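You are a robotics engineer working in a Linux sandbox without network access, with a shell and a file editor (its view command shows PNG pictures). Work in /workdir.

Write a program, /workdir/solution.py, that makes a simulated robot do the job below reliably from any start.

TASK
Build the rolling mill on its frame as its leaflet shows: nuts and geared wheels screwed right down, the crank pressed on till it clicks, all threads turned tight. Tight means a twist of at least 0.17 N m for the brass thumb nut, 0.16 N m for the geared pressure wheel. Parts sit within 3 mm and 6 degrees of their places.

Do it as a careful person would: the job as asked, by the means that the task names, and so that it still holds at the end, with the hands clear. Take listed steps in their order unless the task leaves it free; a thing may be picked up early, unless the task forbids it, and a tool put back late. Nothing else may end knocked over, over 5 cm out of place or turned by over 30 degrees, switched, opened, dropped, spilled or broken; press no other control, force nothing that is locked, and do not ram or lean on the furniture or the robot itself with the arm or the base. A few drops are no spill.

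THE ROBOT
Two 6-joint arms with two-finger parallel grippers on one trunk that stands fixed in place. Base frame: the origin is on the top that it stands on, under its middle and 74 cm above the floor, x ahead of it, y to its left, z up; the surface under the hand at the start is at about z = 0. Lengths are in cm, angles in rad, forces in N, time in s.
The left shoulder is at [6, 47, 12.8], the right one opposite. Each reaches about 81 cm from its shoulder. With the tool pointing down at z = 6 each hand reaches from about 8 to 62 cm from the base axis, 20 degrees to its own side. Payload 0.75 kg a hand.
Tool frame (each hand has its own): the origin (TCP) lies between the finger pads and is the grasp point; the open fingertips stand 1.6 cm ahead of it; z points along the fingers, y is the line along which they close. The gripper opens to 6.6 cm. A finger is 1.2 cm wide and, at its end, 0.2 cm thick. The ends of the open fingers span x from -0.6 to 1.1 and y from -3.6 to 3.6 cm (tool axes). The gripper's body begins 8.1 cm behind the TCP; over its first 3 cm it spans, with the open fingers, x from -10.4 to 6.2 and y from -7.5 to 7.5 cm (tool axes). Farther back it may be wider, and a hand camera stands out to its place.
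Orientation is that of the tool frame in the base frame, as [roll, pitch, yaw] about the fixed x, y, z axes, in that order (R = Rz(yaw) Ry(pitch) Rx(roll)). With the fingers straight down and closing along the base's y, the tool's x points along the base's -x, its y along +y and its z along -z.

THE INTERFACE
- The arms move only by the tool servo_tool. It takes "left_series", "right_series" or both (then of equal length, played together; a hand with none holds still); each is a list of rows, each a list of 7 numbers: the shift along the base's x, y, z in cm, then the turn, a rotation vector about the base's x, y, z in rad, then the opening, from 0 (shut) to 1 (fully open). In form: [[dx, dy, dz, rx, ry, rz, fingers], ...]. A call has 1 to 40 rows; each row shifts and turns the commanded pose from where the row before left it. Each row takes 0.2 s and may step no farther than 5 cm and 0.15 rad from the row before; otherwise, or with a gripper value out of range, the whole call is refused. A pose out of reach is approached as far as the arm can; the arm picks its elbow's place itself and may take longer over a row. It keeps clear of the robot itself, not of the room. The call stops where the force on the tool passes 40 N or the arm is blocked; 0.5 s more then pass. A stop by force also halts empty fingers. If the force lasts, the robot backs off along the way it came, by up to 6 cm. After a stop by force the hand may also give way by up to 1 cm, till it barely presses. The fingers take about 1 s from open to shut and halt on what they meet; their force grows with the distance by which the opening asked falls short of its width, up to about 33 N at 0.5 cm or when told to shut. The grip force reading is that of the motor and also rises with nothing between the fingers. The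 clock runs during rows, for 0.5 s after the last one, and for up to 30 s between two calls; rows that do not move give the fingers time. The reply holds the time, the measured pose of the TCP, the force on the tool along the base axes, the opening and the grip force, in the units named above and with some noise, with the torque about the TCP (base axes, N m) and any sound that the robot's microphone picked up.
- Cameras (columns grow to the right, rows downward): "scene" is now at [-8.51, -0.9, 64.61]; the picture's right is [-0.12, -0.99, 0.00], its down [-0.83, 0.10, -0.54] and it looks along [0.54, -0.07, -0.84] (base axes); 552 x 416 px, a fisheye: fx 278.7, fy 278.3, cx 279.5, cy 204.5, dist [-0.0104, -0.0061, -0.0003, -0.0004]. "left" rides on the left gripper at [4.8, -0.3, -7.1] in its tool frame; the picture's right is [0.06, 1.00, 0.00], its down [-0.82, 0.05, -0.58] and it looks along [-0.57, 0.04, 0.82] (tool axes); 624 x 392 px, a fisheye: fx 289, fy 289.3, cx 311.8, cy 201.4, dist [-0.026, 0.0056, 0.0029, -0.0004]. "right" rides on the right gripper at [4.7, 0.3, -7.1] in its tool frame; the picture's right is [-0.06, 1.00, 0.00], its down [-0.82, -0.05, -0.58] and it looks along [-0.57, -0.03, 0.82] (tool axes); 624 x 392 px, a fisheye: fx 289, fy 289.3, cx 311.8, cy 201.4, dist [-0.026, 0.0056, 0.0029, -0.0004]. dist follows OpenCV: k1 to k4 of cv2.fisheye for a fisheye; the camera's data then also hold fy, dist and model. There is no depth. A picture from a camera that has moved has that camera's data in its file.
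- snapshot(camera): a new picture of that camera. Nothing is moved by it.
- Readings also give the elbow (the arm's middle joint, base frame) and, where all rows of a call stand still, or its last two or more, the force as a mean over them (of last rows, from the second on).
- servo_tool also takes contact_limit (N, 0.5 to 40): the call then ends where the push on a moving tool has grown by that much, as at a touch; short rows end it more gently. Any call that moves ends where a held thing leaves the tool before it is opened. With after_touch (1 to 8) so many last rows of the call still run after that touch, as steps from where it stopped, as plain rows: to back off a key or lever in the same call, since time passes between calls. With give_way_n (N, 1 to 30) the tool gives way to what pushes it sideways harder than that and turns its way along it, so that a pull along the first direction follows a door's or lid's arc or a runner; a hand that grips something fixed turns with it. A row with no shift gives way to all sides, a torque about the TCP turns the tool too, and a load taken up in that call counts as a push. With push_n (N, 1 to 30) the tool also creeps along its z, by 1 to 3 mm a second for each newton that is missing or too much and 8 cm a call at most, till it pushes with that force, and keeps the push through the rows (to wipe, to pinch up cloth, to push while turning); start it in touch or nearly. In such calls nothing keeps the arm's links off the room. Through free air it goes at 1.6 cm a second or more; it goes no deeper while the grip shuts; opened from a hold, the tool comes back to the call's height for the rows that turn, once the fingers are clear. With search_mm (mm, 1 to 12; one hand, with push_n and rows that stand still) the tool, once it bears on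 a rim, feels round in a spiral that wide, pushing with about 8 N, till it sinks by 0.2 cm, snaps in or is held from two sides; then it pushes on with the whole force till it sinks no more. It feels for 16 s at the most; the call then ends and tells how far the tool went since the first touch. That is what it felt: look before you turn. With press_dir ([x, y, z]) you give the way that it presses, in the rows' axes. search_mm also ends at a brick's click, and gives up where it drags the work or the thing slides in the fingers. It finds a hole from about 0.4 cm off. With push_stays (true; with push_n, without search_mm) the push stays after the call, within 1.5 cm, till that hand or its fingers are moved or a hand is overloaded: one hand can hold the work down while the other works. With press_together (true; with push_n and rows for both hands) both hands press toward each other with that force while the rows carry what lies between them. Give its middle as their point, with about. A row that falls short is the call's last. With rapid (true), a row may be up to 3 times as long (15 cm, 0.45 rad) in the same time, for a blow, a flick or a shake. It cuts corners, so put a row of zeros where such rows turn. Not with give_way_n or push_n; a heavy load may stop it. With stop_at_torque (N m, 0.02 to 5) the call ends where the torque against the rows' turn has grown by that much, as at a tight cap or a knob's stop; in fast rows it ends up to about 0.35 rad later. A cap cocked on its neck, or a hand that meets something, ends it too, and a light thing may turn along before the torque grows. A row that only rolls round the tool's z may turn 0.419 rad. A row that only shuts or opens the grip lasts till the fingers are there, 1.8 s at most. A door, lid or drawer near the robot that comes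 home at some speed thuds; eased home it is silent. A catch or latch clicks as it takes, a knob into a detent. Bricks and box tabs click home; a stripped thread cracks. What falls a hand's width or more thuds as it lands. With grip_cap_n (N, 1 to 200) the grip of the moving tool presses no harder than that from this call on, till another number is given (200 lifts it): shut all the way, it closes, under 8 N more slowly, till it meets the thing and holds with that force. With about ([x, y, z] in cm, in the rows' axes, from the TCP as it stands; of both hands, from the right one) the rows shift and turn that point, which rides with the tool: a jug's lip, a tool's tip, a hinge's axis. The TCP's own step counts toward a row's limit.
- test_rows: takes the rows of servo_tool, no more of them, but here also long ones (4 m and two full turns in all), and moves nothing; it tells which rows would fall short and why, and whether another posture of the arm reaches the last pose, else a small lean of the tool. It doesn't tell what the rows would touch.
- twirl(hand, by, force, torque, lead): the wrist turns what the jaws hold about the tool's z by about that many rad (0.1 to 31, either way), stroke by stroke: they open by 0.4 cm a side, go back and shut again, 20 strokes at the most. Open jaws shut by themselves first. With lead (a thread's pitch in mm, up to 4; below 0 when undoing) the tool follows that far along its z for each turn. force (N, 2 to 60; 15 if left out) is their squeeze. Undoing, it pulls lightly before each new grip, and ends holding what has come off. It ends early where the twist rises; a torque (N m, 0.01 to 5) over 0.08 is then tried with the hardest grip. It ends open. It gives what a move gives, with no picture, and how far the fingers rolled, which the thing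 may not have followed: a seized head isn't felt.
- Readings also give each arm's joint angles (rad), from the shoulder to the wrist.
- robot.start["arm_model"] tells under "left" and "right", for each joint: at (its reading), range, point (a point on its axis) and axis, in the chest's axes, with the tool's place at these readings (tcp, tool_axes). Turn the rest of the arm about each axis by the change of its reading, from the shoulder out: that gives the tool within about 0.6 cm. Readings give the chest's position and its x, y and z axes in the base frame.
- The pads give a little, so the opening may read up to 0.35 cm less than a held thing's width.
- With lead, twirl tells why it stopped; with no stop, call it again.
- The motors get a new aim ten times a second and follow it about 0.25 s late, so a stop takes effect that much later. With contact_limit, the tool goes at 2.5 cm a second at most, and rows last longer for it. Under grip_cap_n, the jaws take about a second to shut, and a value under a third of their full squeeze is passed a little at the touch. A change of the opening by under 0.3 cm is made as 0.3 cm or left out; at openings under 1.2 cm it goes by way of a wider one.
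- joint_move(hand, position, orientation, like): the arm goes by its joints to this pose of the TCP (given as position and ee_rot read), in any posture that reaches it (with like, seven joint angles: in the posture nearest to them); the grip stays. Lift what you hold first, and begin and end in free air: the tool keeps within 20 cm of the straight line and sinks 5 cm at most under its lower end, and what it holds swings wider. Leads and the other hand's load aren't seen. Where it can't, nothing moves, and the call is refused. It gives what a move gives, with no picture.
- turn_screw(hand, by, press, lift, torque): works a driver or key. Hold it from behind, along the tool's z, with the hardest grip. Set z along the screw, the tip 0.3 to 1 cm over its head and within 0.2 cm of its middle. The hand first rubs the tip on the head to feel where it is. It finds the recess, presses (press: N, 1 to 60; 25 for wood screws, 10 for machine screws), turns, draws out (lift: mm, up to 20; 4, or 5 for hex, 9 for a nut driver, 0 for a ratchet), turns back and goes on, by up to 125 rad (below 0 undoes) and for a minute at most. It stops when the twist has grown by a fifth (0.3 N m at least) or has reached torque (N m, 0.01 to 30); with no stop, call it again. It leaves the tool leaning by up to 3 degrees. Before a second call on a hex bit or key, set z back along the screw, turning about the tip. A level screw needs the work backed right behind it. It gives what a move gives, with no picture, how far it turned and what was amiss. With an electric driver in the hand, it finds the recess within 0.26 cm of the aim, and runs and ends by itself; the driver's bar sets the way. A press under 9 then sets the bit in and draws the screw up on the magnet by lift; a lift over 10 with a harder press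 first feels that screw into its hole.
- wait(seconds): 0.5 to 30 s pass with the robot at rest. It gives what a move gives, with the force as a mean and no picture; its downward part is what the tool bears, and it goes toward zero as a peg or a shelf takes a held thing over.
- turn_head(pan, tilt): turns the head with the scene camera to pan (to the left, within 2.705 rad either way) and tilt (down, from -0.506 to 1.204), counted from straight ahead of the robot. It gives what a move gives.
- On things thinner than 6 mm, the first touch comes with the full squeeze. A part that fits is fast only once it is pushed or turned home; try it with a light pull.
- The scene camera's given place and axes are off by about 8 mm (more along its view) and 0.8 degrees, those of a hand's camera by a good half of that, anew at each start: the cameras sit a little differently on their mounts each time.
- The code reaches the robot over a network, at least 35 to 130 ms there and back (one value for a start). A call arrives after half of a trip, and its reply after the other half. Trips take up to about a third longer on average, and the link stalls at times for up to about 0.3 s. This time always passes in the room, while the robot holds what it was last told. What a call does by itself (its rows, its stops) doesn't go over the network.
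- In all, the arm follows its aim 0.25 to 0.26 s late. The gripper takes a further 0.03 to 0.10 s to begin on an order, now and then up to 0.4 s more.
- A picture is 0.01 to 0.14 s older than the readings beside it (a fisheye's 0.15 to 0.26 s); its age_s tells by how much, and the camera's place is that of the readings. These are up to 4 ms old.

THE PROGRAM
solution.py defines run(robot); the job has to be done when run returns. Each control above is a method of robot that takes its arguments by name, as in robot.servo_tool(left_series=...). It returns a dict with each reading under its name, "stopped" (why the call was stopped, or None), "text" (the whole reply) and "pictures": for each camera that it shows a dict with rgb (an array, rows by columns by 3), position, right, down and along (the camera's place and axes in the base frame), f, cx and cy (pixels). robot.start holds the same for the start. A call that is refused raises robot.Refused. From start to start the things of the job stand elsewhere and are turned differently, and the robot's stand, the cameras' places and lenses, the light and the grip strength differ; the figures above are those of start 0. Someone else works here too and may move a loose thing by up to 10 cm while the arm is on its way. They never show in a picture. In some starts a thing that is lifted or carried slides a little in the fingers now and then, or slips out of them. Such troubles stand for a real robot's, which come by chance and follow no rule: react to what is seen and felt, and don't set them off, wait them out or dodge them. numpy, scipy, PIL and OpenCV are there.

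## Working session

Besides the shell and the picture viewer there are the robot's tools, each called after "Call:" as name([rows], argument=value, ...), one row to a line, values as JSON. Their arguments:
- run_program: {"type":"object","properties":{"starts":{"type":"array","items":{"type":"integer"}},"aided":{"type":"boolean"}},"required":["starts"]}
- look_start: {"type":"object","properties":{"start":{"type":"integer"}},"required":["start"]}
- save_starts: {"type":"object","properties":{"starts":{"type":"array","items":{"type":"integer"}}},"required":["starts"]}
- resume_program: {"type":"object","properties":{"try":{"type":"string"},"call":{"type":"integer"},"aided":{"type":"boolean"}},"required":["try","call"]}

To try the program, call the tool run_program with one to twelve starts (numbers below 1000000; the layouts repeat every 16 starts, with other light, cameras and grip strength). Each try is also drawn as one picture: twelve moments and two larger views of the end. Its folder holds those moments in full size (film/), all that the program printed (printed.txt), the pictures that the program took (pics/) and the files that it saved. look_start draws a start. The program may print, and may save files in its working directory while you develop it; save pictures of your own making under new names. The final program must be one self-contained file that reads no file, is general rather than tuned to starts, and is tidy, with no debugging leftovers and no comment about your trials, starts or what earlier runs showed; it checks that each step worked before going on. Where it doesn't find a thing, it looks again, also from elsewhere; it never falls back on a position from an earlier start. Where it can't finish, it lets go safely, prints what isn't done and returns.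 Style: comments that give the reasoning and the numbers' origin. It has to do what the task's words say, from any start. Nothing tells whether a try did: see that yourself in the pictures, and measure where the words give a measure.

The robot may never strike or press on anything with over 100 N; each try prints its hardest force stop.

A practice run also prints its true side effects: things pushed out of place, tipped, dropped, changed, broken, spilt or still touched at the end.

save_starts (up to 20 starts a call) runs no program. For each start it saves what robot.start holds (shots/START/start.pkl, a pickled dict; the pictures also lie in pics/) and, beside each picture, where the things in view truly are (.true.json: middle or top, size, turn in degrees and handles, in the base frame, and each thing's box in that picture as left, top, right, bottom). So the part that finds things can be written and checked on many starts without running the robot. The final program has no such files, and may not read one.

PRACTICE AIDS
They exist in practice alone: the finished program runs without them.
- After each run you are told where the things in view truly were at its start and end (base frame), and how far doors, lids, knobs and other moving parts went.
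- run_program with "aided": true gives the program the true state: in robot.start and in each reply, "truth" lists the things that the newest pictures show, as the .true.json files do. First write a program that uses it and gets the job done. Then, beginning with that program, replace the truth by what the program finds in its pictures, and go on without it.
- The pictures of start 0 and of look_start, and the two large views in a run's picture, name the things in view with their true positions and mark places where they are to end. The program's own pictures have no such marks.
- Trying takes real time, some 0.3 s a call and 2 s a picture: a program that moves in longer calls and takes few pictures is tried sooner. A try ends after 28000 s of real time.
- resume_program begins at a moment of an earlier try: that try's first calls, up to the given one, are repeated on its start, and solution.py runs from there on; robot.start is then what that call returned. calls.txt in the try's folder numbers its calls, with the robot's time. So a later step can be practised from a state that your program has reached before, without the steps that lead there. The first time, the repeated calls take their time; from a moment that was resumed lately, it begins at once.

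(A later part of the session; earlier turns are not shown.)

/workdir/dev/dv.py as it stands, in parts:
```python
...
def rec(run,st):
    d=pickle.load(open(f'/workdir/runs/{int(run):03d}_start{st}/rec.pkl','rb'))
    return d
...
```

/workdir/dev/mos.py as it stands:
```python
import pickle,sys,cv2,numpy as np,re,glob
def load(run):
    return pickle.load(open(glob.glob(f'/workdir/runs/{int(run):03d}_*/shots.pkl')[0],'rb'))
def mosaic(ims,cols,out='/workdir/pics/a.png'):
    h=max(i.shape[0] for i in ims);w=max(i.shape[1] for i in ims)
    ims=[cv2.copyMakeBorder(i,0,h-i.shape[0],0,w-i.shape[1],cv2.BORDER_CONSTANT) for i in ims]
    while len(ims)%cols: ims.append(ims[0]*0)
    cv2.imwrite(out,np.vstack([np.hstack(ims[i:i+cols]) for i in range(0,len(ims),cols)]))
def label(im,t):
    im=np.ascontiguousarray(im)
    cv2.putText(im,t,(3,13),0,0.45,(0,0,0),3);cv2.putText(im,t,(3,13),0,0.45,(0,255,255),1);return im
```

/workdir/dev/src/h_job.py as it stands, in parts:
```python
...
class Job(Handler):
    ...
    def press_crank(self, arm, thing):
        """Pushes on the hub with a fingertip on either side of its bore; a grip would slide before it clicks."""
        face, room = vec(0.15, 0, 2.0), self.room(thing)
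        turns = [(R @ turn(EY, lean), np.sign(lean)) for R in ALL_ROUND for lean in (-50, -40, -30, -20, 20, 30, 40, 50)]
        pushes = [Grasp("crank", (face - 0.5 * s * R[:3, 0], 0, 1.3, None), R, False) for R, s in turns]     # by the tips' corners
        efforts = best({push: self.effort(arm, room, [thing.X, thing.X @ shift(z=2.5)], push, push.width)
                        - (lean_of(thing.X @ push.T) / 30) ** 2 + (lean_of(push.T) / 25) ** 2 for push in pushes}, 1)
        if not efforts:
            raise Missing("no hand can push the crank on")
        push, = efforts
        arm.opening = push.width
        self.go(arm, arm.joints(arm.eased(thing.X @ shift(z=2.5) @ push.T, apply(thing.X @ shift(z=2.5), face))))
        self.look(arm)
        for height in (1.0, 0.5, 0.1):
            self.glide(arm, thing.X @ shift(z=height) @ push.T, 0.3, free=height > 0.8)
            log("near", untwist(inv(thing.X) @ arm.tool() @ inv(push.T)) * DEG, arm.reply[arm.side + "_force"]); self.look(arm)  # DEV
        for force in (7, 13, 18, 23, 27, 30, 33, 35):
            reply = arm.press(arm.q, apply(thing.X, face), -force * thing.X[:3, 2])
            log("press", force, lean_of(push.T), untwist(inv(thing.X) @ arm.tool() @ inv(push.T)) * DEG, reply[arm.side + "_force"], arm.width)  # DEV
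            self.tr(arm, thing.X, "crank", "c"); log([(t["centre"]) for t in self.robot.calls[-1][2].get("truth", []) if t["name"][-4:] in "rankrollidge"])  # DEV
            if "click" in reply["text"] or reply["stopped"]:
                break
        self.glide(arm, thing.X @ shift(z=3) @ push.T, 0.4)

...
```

```bash
cd /workdir/dev && cat src/f_cell.py; cat x_job.py; cat mk.py
```

```text
from e_arm import *  # DEV
# ------------------------------------------------------------------------------------------------
# The workplace: what lies where, and how an arm gets about in it.
# ------------------------------------------------------------------------------------------------
# What is looked for: how many there are, at what height they stand, and the least quality of a fit
# that counts as a find (wrong places reach about 0.15).  Plain, bright things are looked for last,
# when the places of all others can be left out.
KIT = {"guard": (1, 0, 0.25), "tee": (1, 2.78, 0.25), "bridge": (1, 0, 0.22), "crank": (1, 0, 0.2),
       "rolls": (1, 0, 0.13), "holder": (1, 0, 0.27), "shoe": (2, 0, 0.2), "spacer": (2, 0, 0.2),
       "saddle": (2, 0, 0.2), "nut": (2, 0, 0.27), "wheel": (2, 0.2, 0.15), "guide": (1, 0, 0.2)}

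# Room that the hands keep out of: the leaflet, which leans back behind the mat, and the next job
# along the bench, with its stepped rack, its own leaflet and the small things in front of it.
LEAFLET = (Shape([box(0, 9, -21.5, 21, 0, 31, "white")], gap=3), shift(20.3) @ turn(EY, 31))
KEEP_OUT = [(LEAFLET[0].prisms, LEAFLET[1]),
            ([box(-5.5, 5, -52, -41.5, 0, 9, None), box(5, 12, -52, -41.5, 0, 14, None),
              box(11.5, 15.3, -50, -42, 0, 22, None), box(19, 45, -90, -45, 0, 28, None),
              box(-16, 5, -60, -35, 0, 4, None)], np.eye(4))]
UNKNOWN = [([box(-60, 60, -80, 80, 0, STUD_TOP, None)], np.eye(4))]     # nothing loose is taller
ROBOT_FEET = [rod(6.5, 0, 8, None, -2, 0), rod(5, 0, 70, None, -3.5, 0)] + [rod(10, 0, 9, None, 6, s * 47) for s in SIGNS]

# The left hand's first pictures (the right hand's are mirrored): the point looked at, the bearing of
# the look, the fingers' lean out of the vertical, and the distance.  The close ones are for the frame.
SURVEY = [((-3, 24, 0), -90, 5, 38), ((-15, 12, 0), -125, 5, 37), ((0, 0, 8), -100, 15, 26), ((0, 0, 8), -55, 38, 30),
          ((5, 10, 0), -15, 12, 38), ((14, 22, 0), -65, 0, 37), ((12, 2, 0), -100, 5, 38)]
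VIEW_CHANGES = sorted(itertools.product((0, 10, -10, 20, 30, 40), (0, 20, -20, 45, -45, 80, -80), (1, 1.15, 1.35, 1.7)),
                      key=lambda c: (c[0] / 15) ** 2 + (c[1] / 35) ** 2 + (c[2] - 1) ** 2 * 25)
HOLD_DOUBT, SLIP_DOUBT = doubt(0.2, 0.08, 0.2, 1.5, 5, 1.5), doubt(0.4, 0.03, 0.4, 0.5, 12, 0.5)
LEAST_QUALITY = {piece: least for kind, (_, _, least) in KIT.items() for piece in (IN_CRADLE if kind == "rolls" else [kind])}
LYING_DOUBT = doubt(0.5, 0.5, 0.2, 0.4, 0.4, 5)
TRAVEL_GAP = 2.2        # the tool strays up to about 1.2 cm from its path at speed


class Thing:
    """Something on the bench at X (None: not known). In a hand, `hold` is its pose in the tool's axes."""

    def __init__(self, kind, X=None):
        self.kind, self.shape, self.X, self.hold, self.fitted = kind, SHAPES[kind], X, None, False
        self.grasp, self.clearness, self.last, self.failed = None, 0.0, None, []

    @property
    def middle(self):
        return apply(self.X, self.shape.middle)

    def lose(self):
        self.last, self.X = self.middle, None


class Cell:
    def __init__(self, robot):
        self.robot = robot
        picture = robot.start["pictures"]["scene"]
        fit = find_frame(View(picture, bench_colour(picture["rgb"])))
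        if fit is None:
            raise Trouble("the mill's frame is not to be seen")
        self.base = inv(flat(*fit.X[:2, 3], yaw_of(fit.X)))
        self.arms = [Arm(robot, side, self.base) for side in ("left", "right")]
        self.things = [Thing("frame", np.eye(4))] + [Thing(kind) for kind in IN_CRADLE] + [
            Thing(kind) for kind, (count, _, _) in KIT.items() for _ in range(count) if kind != "rolls"]
        self.parked = set()

    def placed(self, *but):
        """(shape, pose) of all known things but those."""
        return [(t.shape, t.X) for t in self.things if t.X is not None and t not in but]

    def room(self, *but, beside=None, more=()):
        """What there is to keep clear of, without those things; with the arm `beside`, if given."""
        placed = [(shape.prisms, X) for shape, X in self.placed(*but)] + KEEP_OUT + [(ROBOT_FEET, self.base), *more]
        if beside:
            links = link_poses(beside.side, beside.q + beside.zeros)
            placed += [([box(-10.4, 6.2, -7.5, 7.5, -22, TIP, None)], beside.base @ links[6]),
                       ([box(-4, 4, -4, 4, -3, FOREARM + 3, None)], beside.base @ links[2])]
        return Room(placed)

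    def other(self, arm):
        return self.arms[arm is self.arms[0]]

    # ---- getting about ----

    def go(self, arm, goal, more=()):
        """Takes an arm to a posture through free air, with the other arm out of the way."""
        if not np.array_equal(goal, self.rest_posture(arm)):
            self.park(self.other(arm), more)
        self.parked.discard(arm)
        room = self.room(arm.held, beside=self.other(arm), more=more)
        for pace in (1, 0.35):      # friction alone can pass for a force of 40 N on a stretched arm
            way = self.find_way(arm, room, goal, 0.25) or self.find_way(arm, room, goal, 0.05)
            if not way:
                raise Trouble(f"the {arm.side} arm has no clear way")
            stopped = arm.follow(arm.paced(way, pace))["stopped"]
            if not stopped:
                return
        raise Trouble(f"the {arm.side} arm was {stopped}")

    @staticmethod
    def find_way(arm, room, goal, slope):
        """The corners of a short, clear way. Near its ends, the gap need only grow by `slope`."""
        ends, load = np.array([arm.q, goal]), arm.held and (arm.held.shape, arm.held.hold)
        end_gaps, end_places = arm.gaps(room, ends, load=load), forward(arm.side, ends)[:, :3, 3]

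        def are_clear(postures):
            way = np.linalg.norm(forward(arm.side, postures)[:, None, :3, 3] - end_places, axis=2)
            return arm.gaps(room, postures, load=load) > np.minimum((end_gaps + slope * way).min(1), TRAVEL_GAP) - 0.2

        @functools.cache
        def is_open(i, j):
            count = 3 + int(np.abs((nodes[j] - nodes[i]) * (45, 45, 35, 20, 20, 10)).max() / 1.5)
            postures = np.linspace(nodes[i], nodes[j], count)
            return are_clear(postures[1::5]).all() and are_clear(postures).all()

        vias = [arm.raised(q, up, aside) for q in (*ends, ends.mean(0)) for up in (4, 9, 15, 22)
                for aside in ((0, 0), (7, 0), (-7, 0), (0, 7), (0, -7))]
        vias = np.array([q for q in [*vias, *(arm.raised(ends.mean(0), 12) + 0.3 * SCATTER[:40])] if arm.slack(q) > -0.1])
        nodes = np.vstack([ends, vias[are_clear(vias)]])
        lengths = np.linalg.norm((nodes[:, None] - nodes) * (3, 3, 2, 1.5, 1.5, 1), axis=2) + 0.25
        while True:     # only the legs of the way that is shortest so far are checked
            before, way = dijkstra(lengths, indices=0, return_predecessors=True)[1], [1]
            if before[1] < 0:
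                return None
            while way[0]:
                way.insert(0, int(before[way[0]]))
            blocked = next((leg for leg in zip(way, way[1:]) if not is_open(*sorted(leg))), None)
            if blocked is None:
                log("go", arm.side, slope, len(way), is_open.cache_info().currsize, arm.tool(goal)[:3, 3])  # DEV
                return list(nodes[way[1:]])
            lengths[blocked] = lengths[blocked[::-1]] = math.inf

    @staticmethod
    def rest_posture(arm):
        return inverse(arm.side, shift(26, 38 * arm.sign, 33) @ turn(EZ, -50 * arm.sign) @ turn(EY, -8) @ DOWN)

    def park(self, arm, more=()):
        if arm not in self.parked:
            self.go(arm, self.rest_posture(arm), more)
            self.parked.add(arm)

    # ---- looking ----

    def look(self, arm):
        """A new picture from a hand, placed by the frame where enough of that shows."""
        view, thing = arm.picture(), arm.held
        if thing:
            self.see_held(arm, view)
            view.screens.append((thing.shape, inv(arm.mount) @ thing.hold))
        before = arm.mount
        view = arm.place_by_frame(view, self.placed(self.things[0], thing)) or view.placed(arm.tool() @ arm.mount)
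        if thing:
            thing.hold = arm.mount @ inv(before) @ thing.hold
            thing.X = arm.tool() @ thing.hold
        SEEN.append((len(self.robot.calls) - 1, view.T, arm.mount, arm.width, [(t.kind, t.X) for t in self.things]))  # DEV
        return view

    def see_held(self, arm, view):
        """Measures how a thing sits in the fingers. The pads leave it free to slide and to pivot."""
        thing, tool = arm.held, arm.tool()
        X, pads, others = tool @ thing.hold, tool @ shift(PAD_X, 0, 1), self.placed(thing)
        fit = Fit([view], thing.shape, X, HOLD_DOUBT, others, pads, reach=14)
        if fit.edges < max(0.3, 0.8 * thing.clearness):
            guesses = seek([(view, view.open_pixels(within=9.5))], thing.kind, X, SLIP_DOUBT, pads, 4)[:15:5]
            fits = [Fit([view], thing.shape, guess, HOLD_DOUBT, others, pads, reach=9) for guess in guesses]
            log("  held alternatives", fit.edges, *(f.edges for f in fits))  # DEV
            fit = max([fit] + [f for f in fits if f.quality > 1.1 * fit.quality], key=lambda f: f.quality)
        log("held", thing.kind, fit.edges, fit.colour, fit.count, untwist(inv(pads) @ fit.X @ inv(X) @ pads) * DEG)  # DEV
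        thing.hold, thing.clearness = inv(tool) @ fit.X, fit.edges

    def aim(self, arm, target, bearing, lean, distance, more=()):
        """Brings a hand's camera to look at a point, as nearly in that way as it can; False if not."""
        room = self.room(arm.held, more=more)
        for more_lean, aside, farther in VIEW_CHANGES:
            R = turn(EZ, bearing + aside) @ turn(EY, -lean - more_lean) @ DOWN
            # The point is put 15 degrees off the picture's middle, away from the fingers.
            q = arm.joints(pose(target - apply(R @ arm.mount, distance * farther * vec(0, -0.26, 0.97))) @ R)
            if q is not None and arm.gaps(room, q)[0] > TRAVEL_GAP + 0.3:
                self.go(arm, q, more)
                return True
        return False

    def free_spots(self, but=()):
        """The spots on the bench, in front of the leaflet, where a loose thing could stand."""
        spots = grid(-38, 34, -42, 46, 0.6)
        on_bench = (apply(inv(self.base), spots)[:, 0] > -8) & (spots[:, 0] < np.where(np.abs(spots[:, 1]) < 21, 20, 34))
        return spots[on_bench & (self.room(*but).gaps(spots + 0.9 * EZ) > 0.85)]

    def survey(self):
        """Pictures from all round with each hand, to calibrate the arms and to find the parts."""
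        views = []
        for arm in self.arms[::-1]:
            own = []
            for (x, y, z), bearing, lean, distance in SURVEY:
                if self.aim(arm, vec(x, y * arm.sign, z), bearing * arm.sign, lean, distance, UNKNOWN):
                    own.append(arm.picture())
            views += self.calibrate(arm, own)
        self.find_parts(views)
        for x, y in itertools.product((-22, 14), (26, 0, -26)):
            arm = self.arms[int(y + inv(self.base)[1, 3] < 0)]
            if any(t.X is None for t in self.things) and self.aim(arm, vec(x, y, 0), -60 * arm.sign, -10, 33, UNKNOWN):
                views.append(self.look(arm))
                self.find_parts(views)

    @staticmethod
    def calibrate(arm, views):
        arm.white = set_white(views)
        arm.place_by_fingers(views)
        for view in sorted(views, key=lambda v: norm(v.T[:3, 3])):
            arm.place_by_frame(view, ())
        views = [arm.place_by_frame(view, ()) or view.placed(arm.tool(view.q) @ arm.mount) for view in views]
        if len(arm.sightings) < 4:
            raise Trouble(f"the {arm.side} camera can't make out the frame")
        arm.white = set_white(views)
        return views

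    def find_parts(self, views):
        """Looks in the views for each thing whose place is not known, standing as it was laid out."""
        masked = [(view, view.open_pixels([(SHAPES["frame"], np.eye(4)), (LEAFLET[0], shift(-1.5) @ LEAFLET[1])]))
                  for view in views]
        for tries, (kind, (_, height, least)) in itertools.product((9, 50), KIT.items()):
            pieces = IN_CRADLE if kind == "rolls" else {kind: np.eye(4)}
            if all(t.X is not None for t in self.things if t.kind in pieces):
                continue
            holder = [t for t in self.things if t.kind == "holder" and height > 0]
            guesses = search(masked, kind, shift(z=height), self.free_spots(holder), tries)[:3 + tries // 9]
            cover = doubt(0.5, 0.5, 0.3 if kind == "wheel" else 0.1, 0.2, 0.2, 5)
            fits = [Fit([view for view, _ in near], SHAPES[kind], X, cover, self.placed()) for _, X, near in guesses]
            log("find", kind, *(f"{g[0]:.2f}/{f.quality:.2f}({f.X[0, 3]:.0f},{f.X[1, 3]:.0f})" for g, f in zip(guesses, fits)))  # DEV
            for fit in sorted(fits, key=lambda f: -f.quality):
                twice = any(norm(t.X[:2, 3] - fit.X[:2, 3]) < 2.2 for t in self.things if t.kind == kind and t.X is not None)
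                for piece, X in pieces.items():
                    missing = [t for t in self.things if t.kind == piece and t.X is None]
                    if missing and fit.quality > least and not twice:
                        missing[0].X = fit.X @ X


    def find_again(self, thing, likely=()):
        """Looks for a thing that was moved or has fallen: round where it was last, then all over.

        `likely` are poses to try besides those in which it can lie on something level."""
        last = np.zeros(3) if thing.last is None else thing.last * (1, 1, 0.3)
        inward, views = math.degrees(math.atan2(-last[1], -last[0])), []
        rounds = [(16, [(last, inward + aside, 28) for aside in (0, 70, -70)]),
                  (26, [(last + apply(turn(EZ, a), -13 * EX), a, 26) for a in range(0, 360, 72)]),
                  (99, [(vec(x, y, 0), math.copysign(60, -y), 33) for y in (-30, -10, 10, 30) for x in (-20, -2, 16)])]
        for within, looks in rounds:
            for target, bearing, distance in looks:
                for arm in sorted(self.arms, key=lambda arm: norm(apply(arm.base, SHOULDER[arm.side]) - target)):
                    arm.opening = FULL_OPENING
                    if self.aim(arm, target, bearing, -5, distance, UNKNOWN):
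                        view = self.look(arm)
                        views.append((view, view.open_pixels()))
                        break
            # What it stood in may have been moved with it.
            for stand in self.things:
                if stand.kind in ("cradle", "holder") and stand.X is not None and norm(stand.middle - last) < 10:
                    fit = self.best_fit(views, stand, stand.middle, 12, [stand.X])
                    stand.X = fit.X if fit else stand.X
            log("LOST", thing.kind, len(self.robot.calls), within)  # DEV
            LOST.append((self.things.index(thing), [s[0] for s in SEEN[-len(views):]], last, within, likely, dump_state(self)))  # DEV
            fit = self.best_fit(views, thing, last, within, likely)
            if fit:
                thing.X = fit.X
                return
        raise Missing(f"the {thing.kind} is nowhere to be seen")

    def best_fit(self, views, thing, middle, within, likely):
        """A thing's best fit in any way of lying, on the bench or on other things; None if it is poor."""
        kind, room, others = thing.kind, self.room(thing), self.placed(thing)
        spots = grid(-40, 34, -46, 50, 0.6)
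        spots = spots[np.linalg.norm((spots - middle)[:, :2], axis=1) < within]
        tops, things = spots.copy(), Room([(shape.prisms, X) for shape, X in others])
        for z in np.arange(0.3, 21, 0.5):
            tops[things.gaps(spots + z * EZ) < 0, 2] = z + 0.25
        spots = np.vstack([spots[tops[:, 2] < (3.2 if kind == "wheel" else 0.1)], tops[tops[:, 2] > 0]])
        guesses = sorted((guess for rest in RESTS[kind] for guess in search(views, kind, rest, spots, 6 + within // 4)),
                         key=lambda guess: -guess[0])
        fits = []
        for _, X, near in guesses[:6] + [(0, X, nearest_views(views, X[:3, 3], 3)) for X in likely]:
            pictures, about = [view for view, _ in near], X @ pose(thing.shape.middle)
            if near:
                # It may also lean on something. That has to fit better, as it has more freedom.
                cover = doubt(0.3, 0.3, 0.3, 12, 0.1 if "roll" in kind else 12, 12)
                fits += [(1, Fit(pictures, thing.shape, X, LYING_DOUBT, others)),
                         (0.87, Fit(pictures, thing.shape, seek(near[:3], kind, X, cover, about, 2)[0], cover / 4, others, about))]
        log("  fits", *(f"{w * f.quality:.2f}({f.X[0, 3]:.0f},{f.X[1, 3]:.0f},{f.X[2, 3]:.0f} t{tilt_of(f.X):.0f} n{f.count:.0f})" for w, f in sorted(fits, key=lambda p: -p[0] * p[1].quality)[:5]))  # DEV
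        fits = [(weight * fit.quality, fit) for weight, fit in fits
                if (room.gaps(apply(fit.X, thing.shape.skin - 0.3 * thing.shape.skin_normal)) < -0.1).mean() < 0.3]
        quality, fit = max(fits, key=lambda pair: pair[0], default=(0, None))
        return fit if quality > LEAST_QUALITY[kind] else None
def run(robot):
    import traceback, base64
    robot = Recorder(robot); job = None
    try:
        if STATE:
            robot.offset, d = pickle.loads(base64.b64decode(STATE)); job = load_state(Job, robot, d)
            for a in job.arms: a.reply = robot.start
            for t in job.things:
                if t.fitted: t.X = min((X for s in SEATS if s.kind == t.kind for X in s.poses), key=lambda X: norm(X[:3, 3] - t.X[:3, 3]) + angle_between(X, t.X) / 100)
        else:
            job = Job(robot); job.survey()
        for seat in SEATS[FIRST:LAST]:
            job.step(seat) if FIRST < 16 else job.fit(seat)
        robot.mark("end", job)
    except Exception as e:
        log(traceback.format_exc()); print("FAILED", repr(e)[:200])
    finally:
        robot.save(seen=SEEN, lost=LOST, state=job and dump_state(job))
# mk.py FIRST LAST [run start mark]
import sys,pickle,base64,glob
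from build import build
a=sys.argv[1:];state=None
if len(a)>2:
    d=pickle.load(open(glob.glob(f'/workdir/runs/{int(a[2]):03d}_*start{a[3]}/rec.pkl')[0],'rb'));m=d['marks'][a[4]];print('resume at call',m[0]);state=base64.b64encode(pickle.dumps(m)).decode()
open('/tmp/cfg.py','w').write(f"FIRST, LAST, STATE = {a[0]}, {a[1]}, {state!r}\n")
build(['rec.py','/tmp/cfg.py','x_job.py'])
```

```bash
cd /workdir/dev && cat src/c_models.py
```

```text
from b_shape import *  # DEV
# ------------------------------------------------------------------------------------------------
# The kit, measured from close pictures to about 0.3 mm.  The mill's axes: origin on the bench
# midway between the four pillars, x from the feed guide's side to the back, y toward the gears.
# Each part is drawn as it sits in the mill, but for the crank, which is drawn lying flat.
# ------------------------------------------------------------------------------------------------
ALONG_Y = turn(EX, 90)      # for a prism whose outline is in x and z; its length runs along -y
SIGNS = (1, -1)
PLATE_TOP, SEAT, PILLAR_TOP, STUD_TOP, POST_TOP, PIN_TOP = 1.17, 6.17, 14.8, 17.2, 4.82, 2.15
HOUSING_Y, STUD_X, POST_X, PIN_X, PIN_Y = 4.1, 2.7, -5.6, 1.5, 8.9


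def frame_shape():
    parts = [box(-8.42, 5.4, -9.42, 10.72, 0, PLATE_TOP, "blue"),
             box(-2.81, 2.81, -3.3, 3.3, PLATE_TOP, 5.0, "blue"),
             box(POST_X - 0.6, POST_X + 0.6, -0.6, 0.6, PLATE_TOP, POST_TOP, "steel")]
    for s in SIGNS:
        parts += [box(-1.55, 1.55, s * 3.3, s * 4.89, PLATE_TOP, SEAT, "blue"),
                  rod(0.26, PLATE_TOP, PIN_TOP - 0.05, "steel", s * PIN_X, PIN_Y)]
        for u in SIGNS:     # long studs stand on one diagonal, short dowels on the other
            parts += [box(u * 1.55, u * 3.69, s * 3.3, s * 4.89, PLATE_TOP, PILLAR_TOP, "blue"),
                      rod(0.29, PILLAR_TOP, 17.05 if u != s else 15.34, "steel", u * STUD_X, s * HOUSING_Y),
                      rod(0.64, PLATE_TOP, 1.62, "steel", -1.4 + u * 5.6, 0.6 + s * 8.6)]
    return Shape(parts, gap=0.2)


def block_shape(paint, height, groove_below, groove_above):
    """A bearing block: a body with half-round grooves and four flanges that straddle the pillars."""
    outline = ([(-1.5, 0)] + (arc(0.85, 0, -0.03, 178, 2, 11) if groove_below else [])
               + [(1.5, 0), (1.5, height)]
               + (arc(0.85, 0, height + 0.03, -2, -178, 11) if groove_above else []) + [(-1.5, height)])
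    flanges = [box(u * 1.5, u * 1.985, s * 0.875, s * 1.155, 0, height, paint) for u in SIGNS for s in SIGNS]
    return Shape([Prism([outline], -1.155, 1.155, paint, ALONG_Y)] + flanges)


def roll_shape(gear_paint, with_stub):
    """A barrel with four wire grooves, its two journals, its gear and perhaps the crank's stub."""
    def piece(r, y0, y1, paint="steel"):
        return rod(r, -y1, -y0, paint, T=ALONG_Y)
    lands = [piece(1.74, *span) for span in ((-0.48, 2.78), (-1.1, -0.73), (-1.62, -1.3), (-2.15, -1.79), (-2.78, -2.27))]
    return Shape(lands + [piece(0.8, 2.78, 5.6), piece(0.8, -5.4, -2.78), piece(1.9, 5.6, 6.79, gear_paint)]
                 + [piece(0.58, -7.35, -5.4)] * with_stub, vague=[piece(1.68, -2.3, -0.4)])


def wheel_shape():
    tooth = ((2.53, -0.24, 0), (2.83, -0.11, 0), (2.83, 0.11, 0), (2.53, 0.24, 0))
    rim = np.vstack([apply(turn(EZ, 360 * k / 22), tooth)[:, :2] for k in range(22)])
    return Shape([rod(0.48, 0, 4.47, "steel"), rod(0.88, 5.86, 6.0, "black"), Prism([rim], 4.47, 5.86, "steel")])


def guard_shape():
    foot = Prism([rect(-2.59, 2.59, -0.12, 2.3)] + [hole(0.34, s * PIN_X, 1.2) for s in SIGNS], 0, 0.47, "yellow")
    return Shape([foot, box(-2.59, 2.59, -0.4, -0.12, 0, 13.12, "yellow"),
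                  box(-2.59, 2.59, -2.22, -0.12, 13.12, 13.39, "yellow")]
                 + [box(s * 2.31, s * 2.59, -2.22, -0.4, 0, 13.12, "yellow") for s in SIGNS], gap=0.15)


def guide_shape():
    return Shape([box(-1.6, 1.6, -2, 2, 0, 0.48, "steel"), box(-1.09, 1.09, -1.18, 1.18, 0.48, 8.62, "steel"),
                  box(-1.36, 3.48, -2.39, 2.39, 8.62, 8.96, "steel")]
                 + [box(-1.36, 2.79, s * 2.13, s * 2.39, 8.96, 9.54, "steel") for s in SIGNS], gap=0.15)


def bridge_shape():
    ends = [Prism([rect(-3.79, 3.79, s * 2.9, s * 5.3), hole(0.5, 0, s * HOUSING_Y)]
                  + [hole(0.33, u * STUD_X, s * HOUSING_Y) for u in SIGNS], 0.02, 1.17, "blue") for s in SIGNS]
    return Shape(ends + [box(-1.8, 1.8, -2.9, 2.9, 0.02, 1.17, "blue"), rod(0.38, 1.17, 4.7, "steel")])


def tee_shape():
    return Shape([rod(0.83, 0, 2.77, "brass"), rod(0.69, 4.18, 7.35, "brass"),
                  rod(0.52, -3.19, 3.19, "black", 0, 6.6, turn(EZ, 90) @ ALONG_Y)],
                 vague=[rod(1.42, 2.77, 4.18, "brass")])


def crank_shape():
    return Shape([Prism([ring(1.18), hole(0.62)], 0, 2.0, "black"), box(0.88, 6.5, -0.79, 0.79, 0.12, 0.67, "black"),
                  rod(0.85, 0.67, 5.6, "red", 5.68, 0)])


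def cradle_shape():
    """The rolls' wooden rest; their barrels lie at x = -3.3 and 3.3."""
    parts = [box(-6, 6, -4.75, 4.75, 0, 0.55, "wood")]
    for s in SIGNS:
        parts.append(box(-5.3, 5.3, s * 3.6, s * 4.75, 0.55, 2, "wood"))
        parts += [box(c + u * 0.9, c + u * 1.62, s * 3.6, s * 4.75, 2, 2.9, "wood") for c in (3.3, -3.3) for u in SIGNS]
    return Shape(parts, gap=0.25)


SHAPES = {
    "frame": frame_shape(),
    "saddle": block_shape("bronze", 2.28, False, True),
    "spacer": block_shape("white", 3.64, True, True),
    "shoe": block_shape("black", 2.27, True, False),
    "drive roll": roll_shape("brass", True),
    "top roll": roll_shape("black", False),
    "guard": guard_shape(),
    "guide": guide_shape(),
    "bridge": bridge_shape(),
    "nut": Shape([Prism([ring(1.135), hole(0.3)], 0.3, 1.4, "brass")]),
    "wheel": wheel_shape(),
    "tee": tee_shape(),
    "crank": crank_shape(),
    "cradle": cradle_shape(),
    "holder": Shape([Prism([rect(-2.7, 2.7, -9.5, 9.5), hole(0.55, 0, 7), hole(0.55, 0, -7)], 0, 2.78, "wood")], gap=0.25),
}

IN_CRADLE = {"cradle": np.eye(4), "drive roll": shift(-3.3, 0, 2.74), "top roll": shift(3.3, 0, 2.74)}
SHAPES["rolls"] = Shape([Prism(q.loops, q.lo[2], q.hi[2], q.paint, X @ q.T)
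                         for kind, X in IN_CRADLE.items() for q in SHAPES[kind].prisms], gap=0.25)
SHAPES["rolls"].core = next(q for q in SHAPES["rolls"].prisms if q.paint == "brass")
SHAPES["wheel"].core = next(q for q in SHAPES["wheel"].prisms if q.paint == "black")
TURN_PERIOD = {"saddle": 180, "spacer": 180, "shoe": 180, "bridge": 180, "tee": 180, "cradle": 180, "holder": 180,
               "nut": 1, "wheel": 360 / 22}      # after what turn about its z a kind looks the same again


def resting(kind, tilt, bearing):
    """The pose of a kind on the bench, tipped by `tilt` on to the side that it has at `bearing`."""
    R = turn(EY, tilt) @ turn(EZ, -bearing)
    return shift(z=-apply(R, SHAPES[kind].p)[:, 2].min() if tilt else -SHAPES[kind].floor) @ R


# How each kind can come to lie, worked out from its hull and its centre of volume; upright is first.
ON_ANY_SIDE = [(90, 0), (90, 90), (90, 180), (90, 270)]
RESTS = {kind: [resting(kind, *way) for way in [(0, 0), *ways]] for kind, ways in {
    "saddle": ON_ANY_SIDE + [(180, 0)], "spacer": ON_ANY_SIDE, "shoe": ON_ANY_SIDE + [(180, 0)],
    "drive roll": [(90, 90)], "top roll": [(90, 90)],
    "guard": [(90, 0), (101, 90), (90, 180), (90, 270)],
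    "guide": [(78, 0), (87, 90), (92, 180), (87, 270), (180, 0)],
    "bridge": [(134, 0), (144, 90), (90, 0), (90, 180)],
    "nut": [(90, 0), (90, 180), (180, 0)], "wheel": [(63, 0), (90, 0), (90, 180), (180, 0)],
    "tee": [(90, 90), (102, 90)], "crank": [(90, 87), (90, 273), (90, 0), (149, 180)],
    "cradle": [], "holder": []}.items()}

TIP, PAD_X, FULL_OPENING = 1.6, 0.33, 6.6     # the fingertips' middle lies at tool z = TIP, x = PAD_X


class Fingers:
    """Both fingers at a given opening, in the tool's axes: wedges, measured in the hand's picture."""

    def __init__(self, opening):
        self.half = opening / 2
        self.middle = vec(PAD_X, 0, TIP)

    def corner(self, s, back, outer, near):
        """A point on one of a finger's four long edges, `back` cm behind its tip."""
        return vec(0.825 + 0.197 * back if near else -0.163 - 0.362 * back,
                   s * (self.half + (0.177 + 0.446 * back if outer else 0.102 * back)), TIP - back)

    def seen_edges(self, eye):
        p, t = [], []
        for s in SIGNS:
            for a, b, n in (((0.1, 0, 0), (7, 0, 0), 50), ((0.1, 1, 1), (5, 1, 1), 50), ((0, 0, 0), (0, 0, 1), 12)):
                a, b = self.corner(s, *a), self.corner(s, *b)
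                p += [a + k * (b - a) for k in spread(0, 1, 1 / n)]
                t += [unit(b - a)] * n
        return np.array(p), np.array(t), np.ones(len(p), bool)

    def hull(self):
        """Points over the fingers, with their knuckles and the carriages behind those."""
        points = []
        for s, outer, back in itertools.product(SIGNS, (0, 1), (0, 0.6, 1.2, 1.9, 2.6, 3.4, 4.2, 5, 5.8, 6.6, 7.6, 8.6, 9.6)):
            a, b = (self.corner(s, min(back, 6.6), outer, near) for near in (0, 1))
            points += [(x, a[1], TIP - back) for x in np.linspace(a[0], 2.8 if back > 5 else b[0], 2 + outer)]
        return np.array(points)

    def hides(self, pts, eye, margin=0.06):
        hidden = np.zeros(len(pts), bool)
        for s in SIGNS:
            flanks = [(0, -s, -0.102, self.half), (0, s, 0.446, -self.half - 0.177), (-1, 0, 0.362, -0.163)]
            wedge = flanks + [(1, 0, 0.197, -0.825), (0, 0, 1, 0), (0, 0, -1, -12)]
            knuckle = flanks + [(1, 0, 0, -2.9), (0, 0, 1, 5.3), (0.7, 0, 0.7, 2.3), (0, 0, -1, -12)]
            for planes in (np.array(wedge), np.array(knuckle)):
                a = (pts - TIP * EZ) @ planes[:, :3].T + planes[:, 3] - margin
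                b = (eye - TIP * EZ) @ planes[:, :3].T + planes[:, 3] - margin
                t = a / (a - b + 1e-12)
                enter = np.where(a > 0, np.where(b < 0, t, 2), 0).max(1)
                hidden |= enter < np.where((a <= 0) & (b > 0), t, 1).min(1)
        return hidden
```

```bash
cd /workdir/dev && cat dv.py rec.py | head -120; ls /workdir/runs | tail -8; ./lg 22 4 "near" "go \|frame" 40 | cut -c1-220
```

```text
import sys; sys.path.insert(0,'/workdir/dev/src')
import glob,os,importlib
globals().update({k:v for k,v in vars(importlib.import_module(os.path.basename(sorted(glob.glob("/workdir/dev/src/[a-z]_*.py"))[-1])[:-3])).items() if not k.startswith("__")})
from mos import *
np.set_printoptions(precision=2,suppress=True,linewidth=170)
def start(s): return pickle.load(open(f'/workdir/shots/{s}/start.pkl','rb'))
COL=[(0,0,255),(0,255,0),(255,0,255),(255,128,0),(0,255,255)]
def over(v,items,z=1,box=None,others=(),flip=True):
    im=(255*(v.rgb[:,:,::-1]/255.)**0.8).astype(np.uint8);x0,y0,x1,y1=box or (0,0,v.w,v.h)
    im=cv2.warpAffine(im,np.array([[z,0,-x0*z],[0,z,-y0*z]],float),(int((x1-x0)*z),int((y1-y0)*z)),flags=cv2.INTER_CUBIC)
    for k,(sh,X) in enumerate(items):
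        p=visible_edges(v,sh,X,[o for j,o in enumerate(items) if j!=k]+list(others))[0]
        for u in ((v.project(apply(X,p))-[x0,y0])*z).round().astype(int):
            if 0<=u[0]<im.shape[1] and 0<=u[1]<im.shape[0]: im[u[1]:u[1]+(2 if z>2 else 1),u[0]:u[0]+(2 if z>2 else 1)]=COL[k%5]
    return np.ascontiguousarray(im[::-1,::-1]) if flip else im
def rec(run,st):
    d=pickle.load(open(f'/workdir/runs/{int(run):03d}_start{st}/rec.pkl','rb'))
    return d
def pic(r,c=None):
    p=r['pictures'][c or list(r['pictures'])[0]]
    return {**p,'rgb':cv2.imdecode(p['rgb'],1)}
def unpack(r): return {**r,'pictures':{c:pic(r,c) for c in r['pictures']}}
class Replay:
    def __init__(s,run,st):
        s.d=rec(run,st);s.C=s.d['calls'];s.start=unpack(s.C[0][2])
    def view(s,arm,i):
        j=i
        while 'time_s' not in s.C[j][2] or arm.side+'_position' not in s.C[j][2]: j-=1
        arm.read(s.C[j][2]);s.i=i;return arm.picture()
    def snapshot(s,camera): return unpack(s.C[s.i][2])
NAMES={'saddle':'saddle','drive':'drive roll','spacer':'spacer','top roll':'top roll','shoe':'shoe','bridge':'bridge','tee':'tee','guard':'guard','guide':'guide','nut':'nut','wheel':'wheel'}
def truth(r,base=np.eye(4)):
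    out=[]
    for t in r.get('truth',[]):
        k=[v for n,v in NAMES.items() if n in t['name']]
        if not k: continue
        k=k[0];yaw=t['yaw']+(0 if 'roll' in k else -90 if k in('bridge','tee') else 90);sh=SHAPES[k]
        out.append((k,base@pose(t['centre'])@turn(EZ,yaw)@pose(-sh.middle+(0.15*EZ if k=='nut' else 0))))
    return out
exec(open('/workdir/dev/rec.py').read())
def true_base(base):
    b=inv(base)[1,3]; return shift(-32,-round((b-3)/10)*10-3)
def seen(d):
    out={}
    for i,T,M,w,things in d['seen']:
        n,kw,r=d['calls'][i];a=[a for a in d['state']['arms'] if a['side']==kw['camera']][0]
        out[i]=(r,a['white'],T,M,w,things)
    return out
def sview(s):
    r,white,T,M,w,things=s;v=View(pic(r),white).placed(T);v.screens=[(Fingers(w),inv(M))];return v,[(SHAPES[k],X) for k,X in things if X is not None]
class Recorder:
    """DEV: records all calls."""
    def __init__(s, robot):
        s.r = robot; s.start = robot.start; s.Refused = robot.Refused; s.calls = [("start", {}, s.pack(robot.start))]; s.t0 = time.time(); s.c0 = time.process_time(); s.t = 0; s.np = 0; s.marks = {}; s.offset = 0
    def pack(s, r):
        r = dict(r); r["pictures"] = {c: {**p, "rgb": cv2.imencode(".png", p["rgb"])[1]} for c, p in r.get("pictures", {}).items()}; return r
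    def __getattr__(s, name):
        def f(**kw):
            try: r = getattr(s.r, name)(**kw)
            except s.Refused as e:
                log("REFUSED", name, e); raise
            s.calls.append((name, kw, s.pack(r))); s.t = r.get("time_s", s.t)
            if name == "snapshot": s.np += 1; log(f"#{len(s.calls)-1} snap {kw['camera']} t={s.t}")
            else:
                extra = [l for l in r["text"].split("\n") if l and not l.startswith(("left_", "right_", "chest", "head pan", "time_s", "left joints", "right joints", "stops so far"))]
                if extra or r["stopped"]: log(f"#{len(s.calls)-1} {name} t={s.t}", r["stopped"], "|", " / ".join(extra))
            return r
        return f
    def mark(s, name, cell):
        s.marks[name] = (len(s.calls) - 1 + s.offset, dump_state(cell))
    def save(s, **more):
        pickle.dump(dict(calls=s.calls, marks=s.marks, **more), open("rec.pkl", "wb")); open("log.txt", "w").write("\n".join(LOG) + "\n")
        print(f"sim {s.t} real {time.time()-s.t0:.0f} cpu {time.process_time()-s.c0:.0f} calls {len(s.calls)} pics {s.np} at {time.strftime('%H:%M:%S')}")
def dump_state(cell):
    arms = [{k: v for k, v in vars(a).items() if k not in ("robot", "held", "reply")} | {"held": a.held and cell.things.index(a.held)} for a in cell.arms]
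    return copy.deepcopy(dict(base=cell.base, arms=arms, things=[{k: v for k, v in vars(t).items() if k not in ("shape", "grasp", "failed")} for t in cell.things], parked=[a in cell.parked for a in cell.arms]))
def load_state(cls, robot, d):
    d = copy.deepcopy(d); cell = cls.__new__(cls); cell.robot, cell.base = robot, d["base"]
    cell.things = [Thing(t["kind"]) for t in d["things"]]
    for t, v in zip(cell.things, d["things"]): vars(t).update(v)
    cell.arms = [Arm.__new__(Arm) for _ in d["arms"]]
    for a, v in zip(cell.arms, d["arms"]):
        vars(a).update(v); a.robot = robot; a.held = a.held and cell.things[a.held]
    cell.parked = {a for a, p in zip(cell.arms, d["parked"]) if p}
    return cell
016_start16
016_start17
017_start16
019_start4
020_start4
021_start4
022_start4
023_start4
```

```bash
cd /workdir/dev && grep -n "near\|press\|^c \|stopped" ../runs/022_start4/log.txt | cut -c1-240 | head -40; ls ../runs/022_start4 ../runs/022_start4/pics | head -50
```

```text
30:#18 servo_tool t=1223.2 stopped in row 7 (right hand): the force on the tool changed by as much as was asked; the commanded pose now lies on the row's line, as far along as the tool got | stopped in row 7 (right hand): the force on the t
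35:press 10 30.00 [-0.45  0.26 -0.03  0.35  0.56 -0.41] [-1.1, -3.6, -1.3] 1.62
37:c 1238.60 [ 0.47 -2.06  0.8 ] -1.44 1.62 [-1.1, -3.6, -1.3] -0.03 []
39:press 20 30.00 [-0.64  0.32 -0.14  0.59  0.96 -0.4 ] [-1.8, -6.9, -0.6] 1.65
41:c 1240.60 [ 0.51 -1.95  0.97] -1.44 1.65 [-1.8, -6.9, -0.6] -0.01 []
43:press 28 30.00 [-1.09  0.48 -0.39  0.71  1.39 -0.19] [0.7, -5.1, -1.8] 1.65
45:c 1242.70 [ 0.67 -1.7   1.41] -1.44 1.65 [0.7, -5.1, -1.8] 0.07 []
47:press 36 30.00 [-1.55  0.27 -0.94  1.06  2.23 -0.25] [2.6, -0.8, -1.7] 1.65
49:c 1244.80 [ 0.45 -1.16  1.84] -1.44 1.65 [2.6, -0.8, -1.7] 0.04 []
51:press 44 30.00 [-2.26 -1.55 -2.11 -0.99  3.05 -0.1 ] [-0.5, -0.8, -1.4] 1.62
53:c 1246.80 [-1.3   0.01  2.52] -1.44 1.62 [-0.5, -0.8, -1.4] -0.01 []
55:press 52 30.00 [-2.34 -1.64 -2.11 -1.08  3.03 -0.21] [-0.2, -3.6, -2.5] 1.62
57:c 1248.90 [-1.38  0.01  2.6 ] -1.44 1.62 [-0.2, -3.6, -2.5] -0.01 []
../runs/022_start4:
calls.txt
film
film.png
log.txt
pics
printed.txt
rec.pkl
solution.py

../runs/022_start4/pics:
839_left.json
839_left.png
842_right.json
842_right.png
844_right.json
844_right.png
849_right.json
849_right.png
851_right.json
851_right.png
853_right.json
853_right.png
862_right.json
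862_right.png
866_right.json
866_right.png
868_right.json
868_right.png
870_right.json
870_right.png
872_right.json
872_right.png
874_right.json
874_right.png
876_right.json
876_right.png
881_right.json
881_right.png
883_right.json
883_right.png
885_right.json
885_right.png
```

```bash
cd /workdir/dev && python - <<'E'
from ed import *
import inspect,ed
print(inspect.getsource(ed))
E
sed -i 's/\[thing.X, thing.X @ shift(z=2.5)\], push, push.width)/[thing.X @ shift(z=0.5), thing.X @ shift(z=2.5)], push, push.width)/; s/0, 1.3, None), R, False)/0, 1.4, None), R, False)/' src/h_job.py && python mk.py 16 17 20 4 "crank"
```

```text
def sub(f,*pairs):
    p='/workdir/dev/src/'+f+'.py' if '.' not in f else f;s=open(p).read()
    for a,b in zip(pairs[::2],pairs[1::2]):
        assert s.count(a)==1,(s.count(a),a);s=s.replace(a,b)
    open(p,'w').write(s)
def between(f,a,b,new):
    p='/workdir/dev/src/'+f+'.py';s=open(p).read();i=s.index(a);j=s.index(b,i) if b else len(s)
    open(p,'w').write(s[:i]+new+s[j:])

resume at call 780
2157 lines
```

Call:
resume_program(try="020_start4", call=780, aided=true)

```text
start 4: the program ran to its end; ended at 1260 s after 49 calls; force stops 0; side effects: none; picture: runs/024_start4/film.png
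truly, at the start (base frame, cm): bronze bearing saddle middle [43.7, 10.8, 1.2], turned 76.0 degrees; bronze bearing saddle middle [46.9, 20.0, 1.2], turned 143.0 degrees; long drive roll middle [32.0, 36.8, 2.8], turned -17.0 degrees; white bearing spacer middle [44.0, 49.7, 1.8], turned 116.0 degrees; white bearing spacer middle [21.7, 36.6, 1.8], turned -27.0 degrees; short top roll middle [38.6, 35.7, 2.8], turned -17.0 degrees; black bearing shoe middle [19.3, 14.6, 1.2], turned -41.0 degrees; black bearing shoe middle [32.6, -0.8, 1.2], turned -122.0 degrees; mill bridge middle [24.6, -14.6, 2.4], turned 154.0 degrees; pinion tee handle middle [46.5, -7.5, 6.5], turned 90.0 degrees; gear guard middle [58.9, -20.3, 6.7], turned -12.0 degrees; feed guide middle [7.4, -15.0, 4.8], turned -176.0 degrees; brass thumb nut middle [17.7, 8.4, 0.7], turned 48.0 degrees; geared pressure wheel middle [44.9, 3.6, 3.0], turned 14.0 degrees; brass thumb nut middle [13.5, 3.5, 0.7], turned -41.0 degrees; geared pressure wheel middle [54.1, -11.2, 3.0], turned -93.0 degrees
truly, at the end (base frame, cm): bronze bearing saddle middle [32.0, 8.9, 7.4], turned -89.0 degrees; long drive roll middle [32.0, 12.9, 8.5], turned 0.0 degrees; white bearing spacer middle [32.0, 9.0, 10.3], turned 90.0 degrees; short top roll middle [32.0, 13.8, 12.1], turned 0.0 degrees; black bearing shoe middle [32.0, 8.9, 13.3], turned -90.0 degrees; mill bridge middle [32.0, 13.1, 17.4], turned -90.0 degrees; pinion tee handle middle [31.9, 13.1, 19.9], turned 90.0 degrees; gear guard middle [32.1, 20.7, 7.9], turned -90.0 degrees; feed guide middle [27.4, 13.0, 6.0], turned -90.0 degrees; brass thumb nut middle [34.7, 8.9, 16.9], turned -94.0 degrees; geared pressure wheel middle [32.0, 17.2,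 17.5], turned 25.0 degrees; brass thumb nut middle [29.3, 17.1, 16.9], turned 26.0 degrees; geared pressure wheel middle [32.0, 9.0, 17.5], turned -115.0 degrees; mill crank middle [32.2, 4.5, 5.6], turned 18.0 degrees; screw holder middle [46.5, -7.5, 2.5], turned -90.0 degrees; brass finial middle [29.0, -23.5, 1.1], turned 90.0 degrees
sim 1260.3 real 95 cpu 4 calls 50 pics 18 at 12:51:54
```

```bash
cd /workdir/dev && grep -n "near\|press\|^c \|stopped\|^\[\|heard\|sits" ../runs/024_start4/log.txt | cut -c1-200 | head -40; ls ../runs/024_start4/pics | grep png | tr '\n' ' '
```

```text
30:#18 servo_tool t=1223.1 stopped in row 7 (right hand): the force on the tool changed by as much as was asked; the commanded pose now lies on the row's line, as far along as the tool got | stopped i
35:near [-0.   -0.04  0.96 -0.07 -0.03  0.35] [-4.3, -4.0, 0.7]
38:near [-0.26  0.14  0.45  0.79 -0.09  0.55] [-2.8, -2.5, 1.0]
41:near [ 0.01  0.07  0.2  -0.59  0.18 -0.22] [-5.2, -7.2, 2.3]
44:press 7 30.00 [-0.04  0.07  0.18 -0.67  0.03 -0.24] [-4.1, -7.3, -1.5] 1.43
46:c 1241.10 [ 0.02 -2.26 -0.24] -1.46 1.43 [-4.1, -7.3, -1.5] -0.04 []
47:[[32.0, 12.9, 8.5], [32.0, 13.8, 12.1], [32.0, 13.1, 17.4], [32.1, 4.6, 5.7]]
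48:press 13 30.00 [-0.09  0.1   0.17 -0.68 -0.02 -0.31] [-5.3, -12.7, -2.3] 1.43
50:c 1243.20 [ 0.05 -2.25 -0.19] -1.46 1.43 [-5.3, -12.7, -2.3] -0.02 []
51:[[32.0, 12.9, 8.5], [32.0, 13.8, 12.1], [32.0, 13.1, 17.4], [32.1, 4.6, 5.7]]
52:press 18 30.00 [-0.12  0.12  0.17 -0.62 -0.1  -0.45] [-2.4, -10.1, -2.8] 1.43
54:c 1245.20 [ 0.07 -2.25 -0.16] -1.45 1.43 [-2.4, -10.1, -2.8] -0.01 []
55:[[32.0, 12.9, 8.5], [32.0, 13.8, 12.1], [32.0, 13.1, 17.4], [32.1, 4.6, 5.8]]
56:press 23 30.00 [-0.14  0.12  0.14 -0.62 -0.12 -0.44] [-4.7, -15.8, -3.3] 1.43
58:c 1247.30 [ 0.07 -2.22 -0.13] -1.45 1.43 [-4.7, -15.8, -3.3] -0.01 []
59:[[32.0, 12.9, 8.5], [32.0, 13.8, 12.1], [32.0, 13.1, 17.4], [32.1, 4.6, 5.8]]
60:press 27 30.00 [-0.2   0.11  0.17 -0.79 -0.1  -0.5 ] [-6.9, -18.0, -3.7] 1.43
62:c 1249.30 [ 0.06 -2.25 -0.07] -1.45 1.43 [-6.9, -18.0, -3.7] -0.07 []
63:[[32.0, 12.9, 8.5], [32.0, 13.8, 12.1], [32.0, 13.1, 17.4], [32.1, 4.6, 5.9]]
64:press 30 30.00 [-0.21  0.11  0.16 -0.8  -0.27 -0.55] [-4.8, -17.4, -5.3] 1.43
66:c 1251.40 [ 0.07 -2.25 -0.06] -1.44 1.43 [-4.8, -17.4, -5.3] -0.03 []
67:[[32.0, 12.9, 8.5], [32.0, 13.8, 12.1], [32.0, 13.1, 17.4], [32.1, 4.6, 5.9]]
68:press 33 30.00 [-0.27  0.12  0.14 -0.88 -0.22 -0.51] [-5.6, -20.4, -6.1] 1.43
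70:c 1253.50 [ 0.08 -2.23  0.  ] -1.44 1.43 [-5.6, -20.4, -6.1] -0.07 []
71:[[32.0, 12.9, 8.5], [32.0, 13.8, 12.1], [32.0, 13.1, 17.4], [32.1, 4.6, 5.9]]
72:press 35 30.00 [-0.28  0.15  0.14 -0.89 -0.21 -0.42] [-5.4, -21.3, -6.6] 1.43
74:c 1255.50 [ 0.11 -2.23  0.01] -1.44 1.43 [-5.4, -21.3, -6.6] -0.07 []
75:[[32.0, 12.9, 8.5], [32.0, 13.8, 12.1], [32.0, 13.1, 17.4], [32.2, 4.6, 5.9]]
78:sits 0.22 2.27 230.50 0.29 0.24 0.14 0.11 0.09
839_left.png 842_right.png 844_right.png 849_right.png 851_right.png 853_right.png 862_right.png 864_right.png 866_right.png 868_right.png 870_right.png 872_right.png 874_right.png 876_right.png 878_right.png 880_right.png 883_right.png 885_right.png 889_right.png 
```

```bash
cd /workdir/dev && cat sh.py t28.py | head -40; python - <<'E'
from dv import *
d=rec(24,4)
for i,(n,kw,r) in enumerate(d['calls']):
    for t in r.get('truth',[]):
        if 'crank' in t['name'] and n=='snapshot': print(i,{k:v for k,v in t.items() if k not in('name','box')})
E
```

```text
# sh.py run start z x0,y0,x1,y1 cols i...   (i<0: no overlay)
from dv import *
a=sys.argv[1:];d=rec(a[0],a[1]);S=seen(d);ims=[];box=tuple(map(int,a[3].split(','))) if ',' in a[3] else None
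for i in map(int,a[5:]):
    if i in S: v,items=sview(S[i])
    else: v,items=View(pic(d['calls'][abs(i)][2]),np.ones(3)),[]
    ims.append(label(over(v,items,float(a[2]),box),str(i)))
mosaic(ims,int(a[4]))
from dv import *
# crop round a point in the views that show it
a=sys.argv[1:];d=rec(a[0],a[1]);S=seen(d);p=vec(*map(float,a[2].split(',')));ims=[]
for i in (map(int,a[4:]) if a[4:] else S):
    v,items=sview(S[i])
    if not v.shows(p[None])[0]: continue
    u=v.project(p);far=norm(v.T[:3,3]-p);r=float(a[3])*289/far
    print(i,far,v.T[:3,3])
    ims.append(label(over(v,[],200/r,(u[0]-r,u[1]-r,u[0]+r,u[1]+r))[:399,:399],str(i)))
mosaic(ims[:6],3)
3 {'centre': [39.3, -7.2, 2.9], 'size': [7.8, 2.4, 5.8], 'yaw': 93.0, 'tilt': 0, 'foot_top_z': [0.0, 5.8]}
5 {'centre': [39.3, -7.2, 2.9], 'size': [7.8, 2.4, 5.8], 'yaw': 93.0, 'tilt': 0, 'foot_top_z': [0.0, 5.8]}
10 {'centre': [39.3, -7.4, 5.8], 'size': [7.8, 2.4, 5.8], 'yaw': 93.0, 'tilt': 0, 'foot_top_z': [2.9, 8.7]}
12 {'centre': [32.3, 1.0, 5.9], 'size': [7.8, 2.4, 5.8], 'yaw': 150.0, 'tilt': 90, 'foot_top_z': [2.0, 9.8]}
14 {'centre': [32.1, 2.1, 5.5], 'size': [7.8, 2.4, 5.8], 'yaw': 76.0, 'tilt': 91, 'foot_top_z': [1.6, 9.5]}
23 {'centre': [32.0, 4.5, 5.6], 'size': [7.8, 2.4, 5.8], 'yaw': 60.0, 'tilt': 91, 'foot_top_z': [1.7, 9.6]}
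25 {'centre': [32.0, 4.5, 5.6], 'size': [7.8, 2.4, 5.8], 'yaw': 60.0, 'tilt': 91, 'foot_top_z': [1.7, 9.6]}
27 {'centre': [32.0, 4.5, 5.6], 'size': [7.8, 2.4, 5.8], 'yaw': 60.0, 'tilt': 91, 'foot_top_z': [1.7, 9.6]}
29 {'centre': [32.1, 4.6, 5.7], 'size': [7.8, 2.4, 5.8], 'yaw': 3.0, 'tilt': 90, 'foot_top_z': [1.7, 9.6]}
31 {'centre': [32.1, 4.6, 5.7], 'size': [7.8, 2.4, 5.8], 'yaw': -1.0, 'tilt': 90, 'foot_top_z': [1.8, 9.7]}
33 {'centre': [32.1, 4.6, 5.7], 'size': [7.8, 2.4, 5.8], 'yaw': -2.0, 'tilt': 90, 'foot_top_z': [1.8, 9.7]}
35 {'centre': [32.1, 4.6, 5.8], 'size': [7.8, 2.4, 5.8], 'yaw': -4.0, 'tilt': 90, 'foot_top_z': [1.8, 9.7]}
37 {'centre': [32.1, 4.6, 5.8], 'size': [7.8, 2.4, 5.8], 'yaw': -7.0, 'tilt': 90, 'foot_top_z': [1.8, 9.7]}
39 {'centre': [32.1, 4.6, 5.9], 'size': [7.8, 2.4, 5.8], 'yaw': -21.0, 'tilt': 90, 'foot_top_z': [1.9, 9.8]}
41 {'centre': [32.1, 4.6, 5.9], 'size': [7.8, 2.4, 5.8], 'yaw': -22.0, 'tilt': 90, 'foot_top_z': [1.9, 9.8]}
43 {'centre': [32.1, 4.6, 5.9], 'size': [7.8, 2.4, 5.8], 'yaw': -29.0, 'tilt': 89, 'foot_top_z': [1.9, 9.9]}
45 {'centre': [32.2, 4.6, 5.9], 'size': [7.8, 2.4, 5.8], 'yaw': -28.0, 'tilt': 89, 'foot_top_z': [1.9, 9.9]}
49 {'centre': [32.2, 4.5, 5.6], 'size': [7.8, 2.4, 5.8], 'yaw': 18.0, 'tilt': 91, 'foot_top_z': [1.6, 9.7]}
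```

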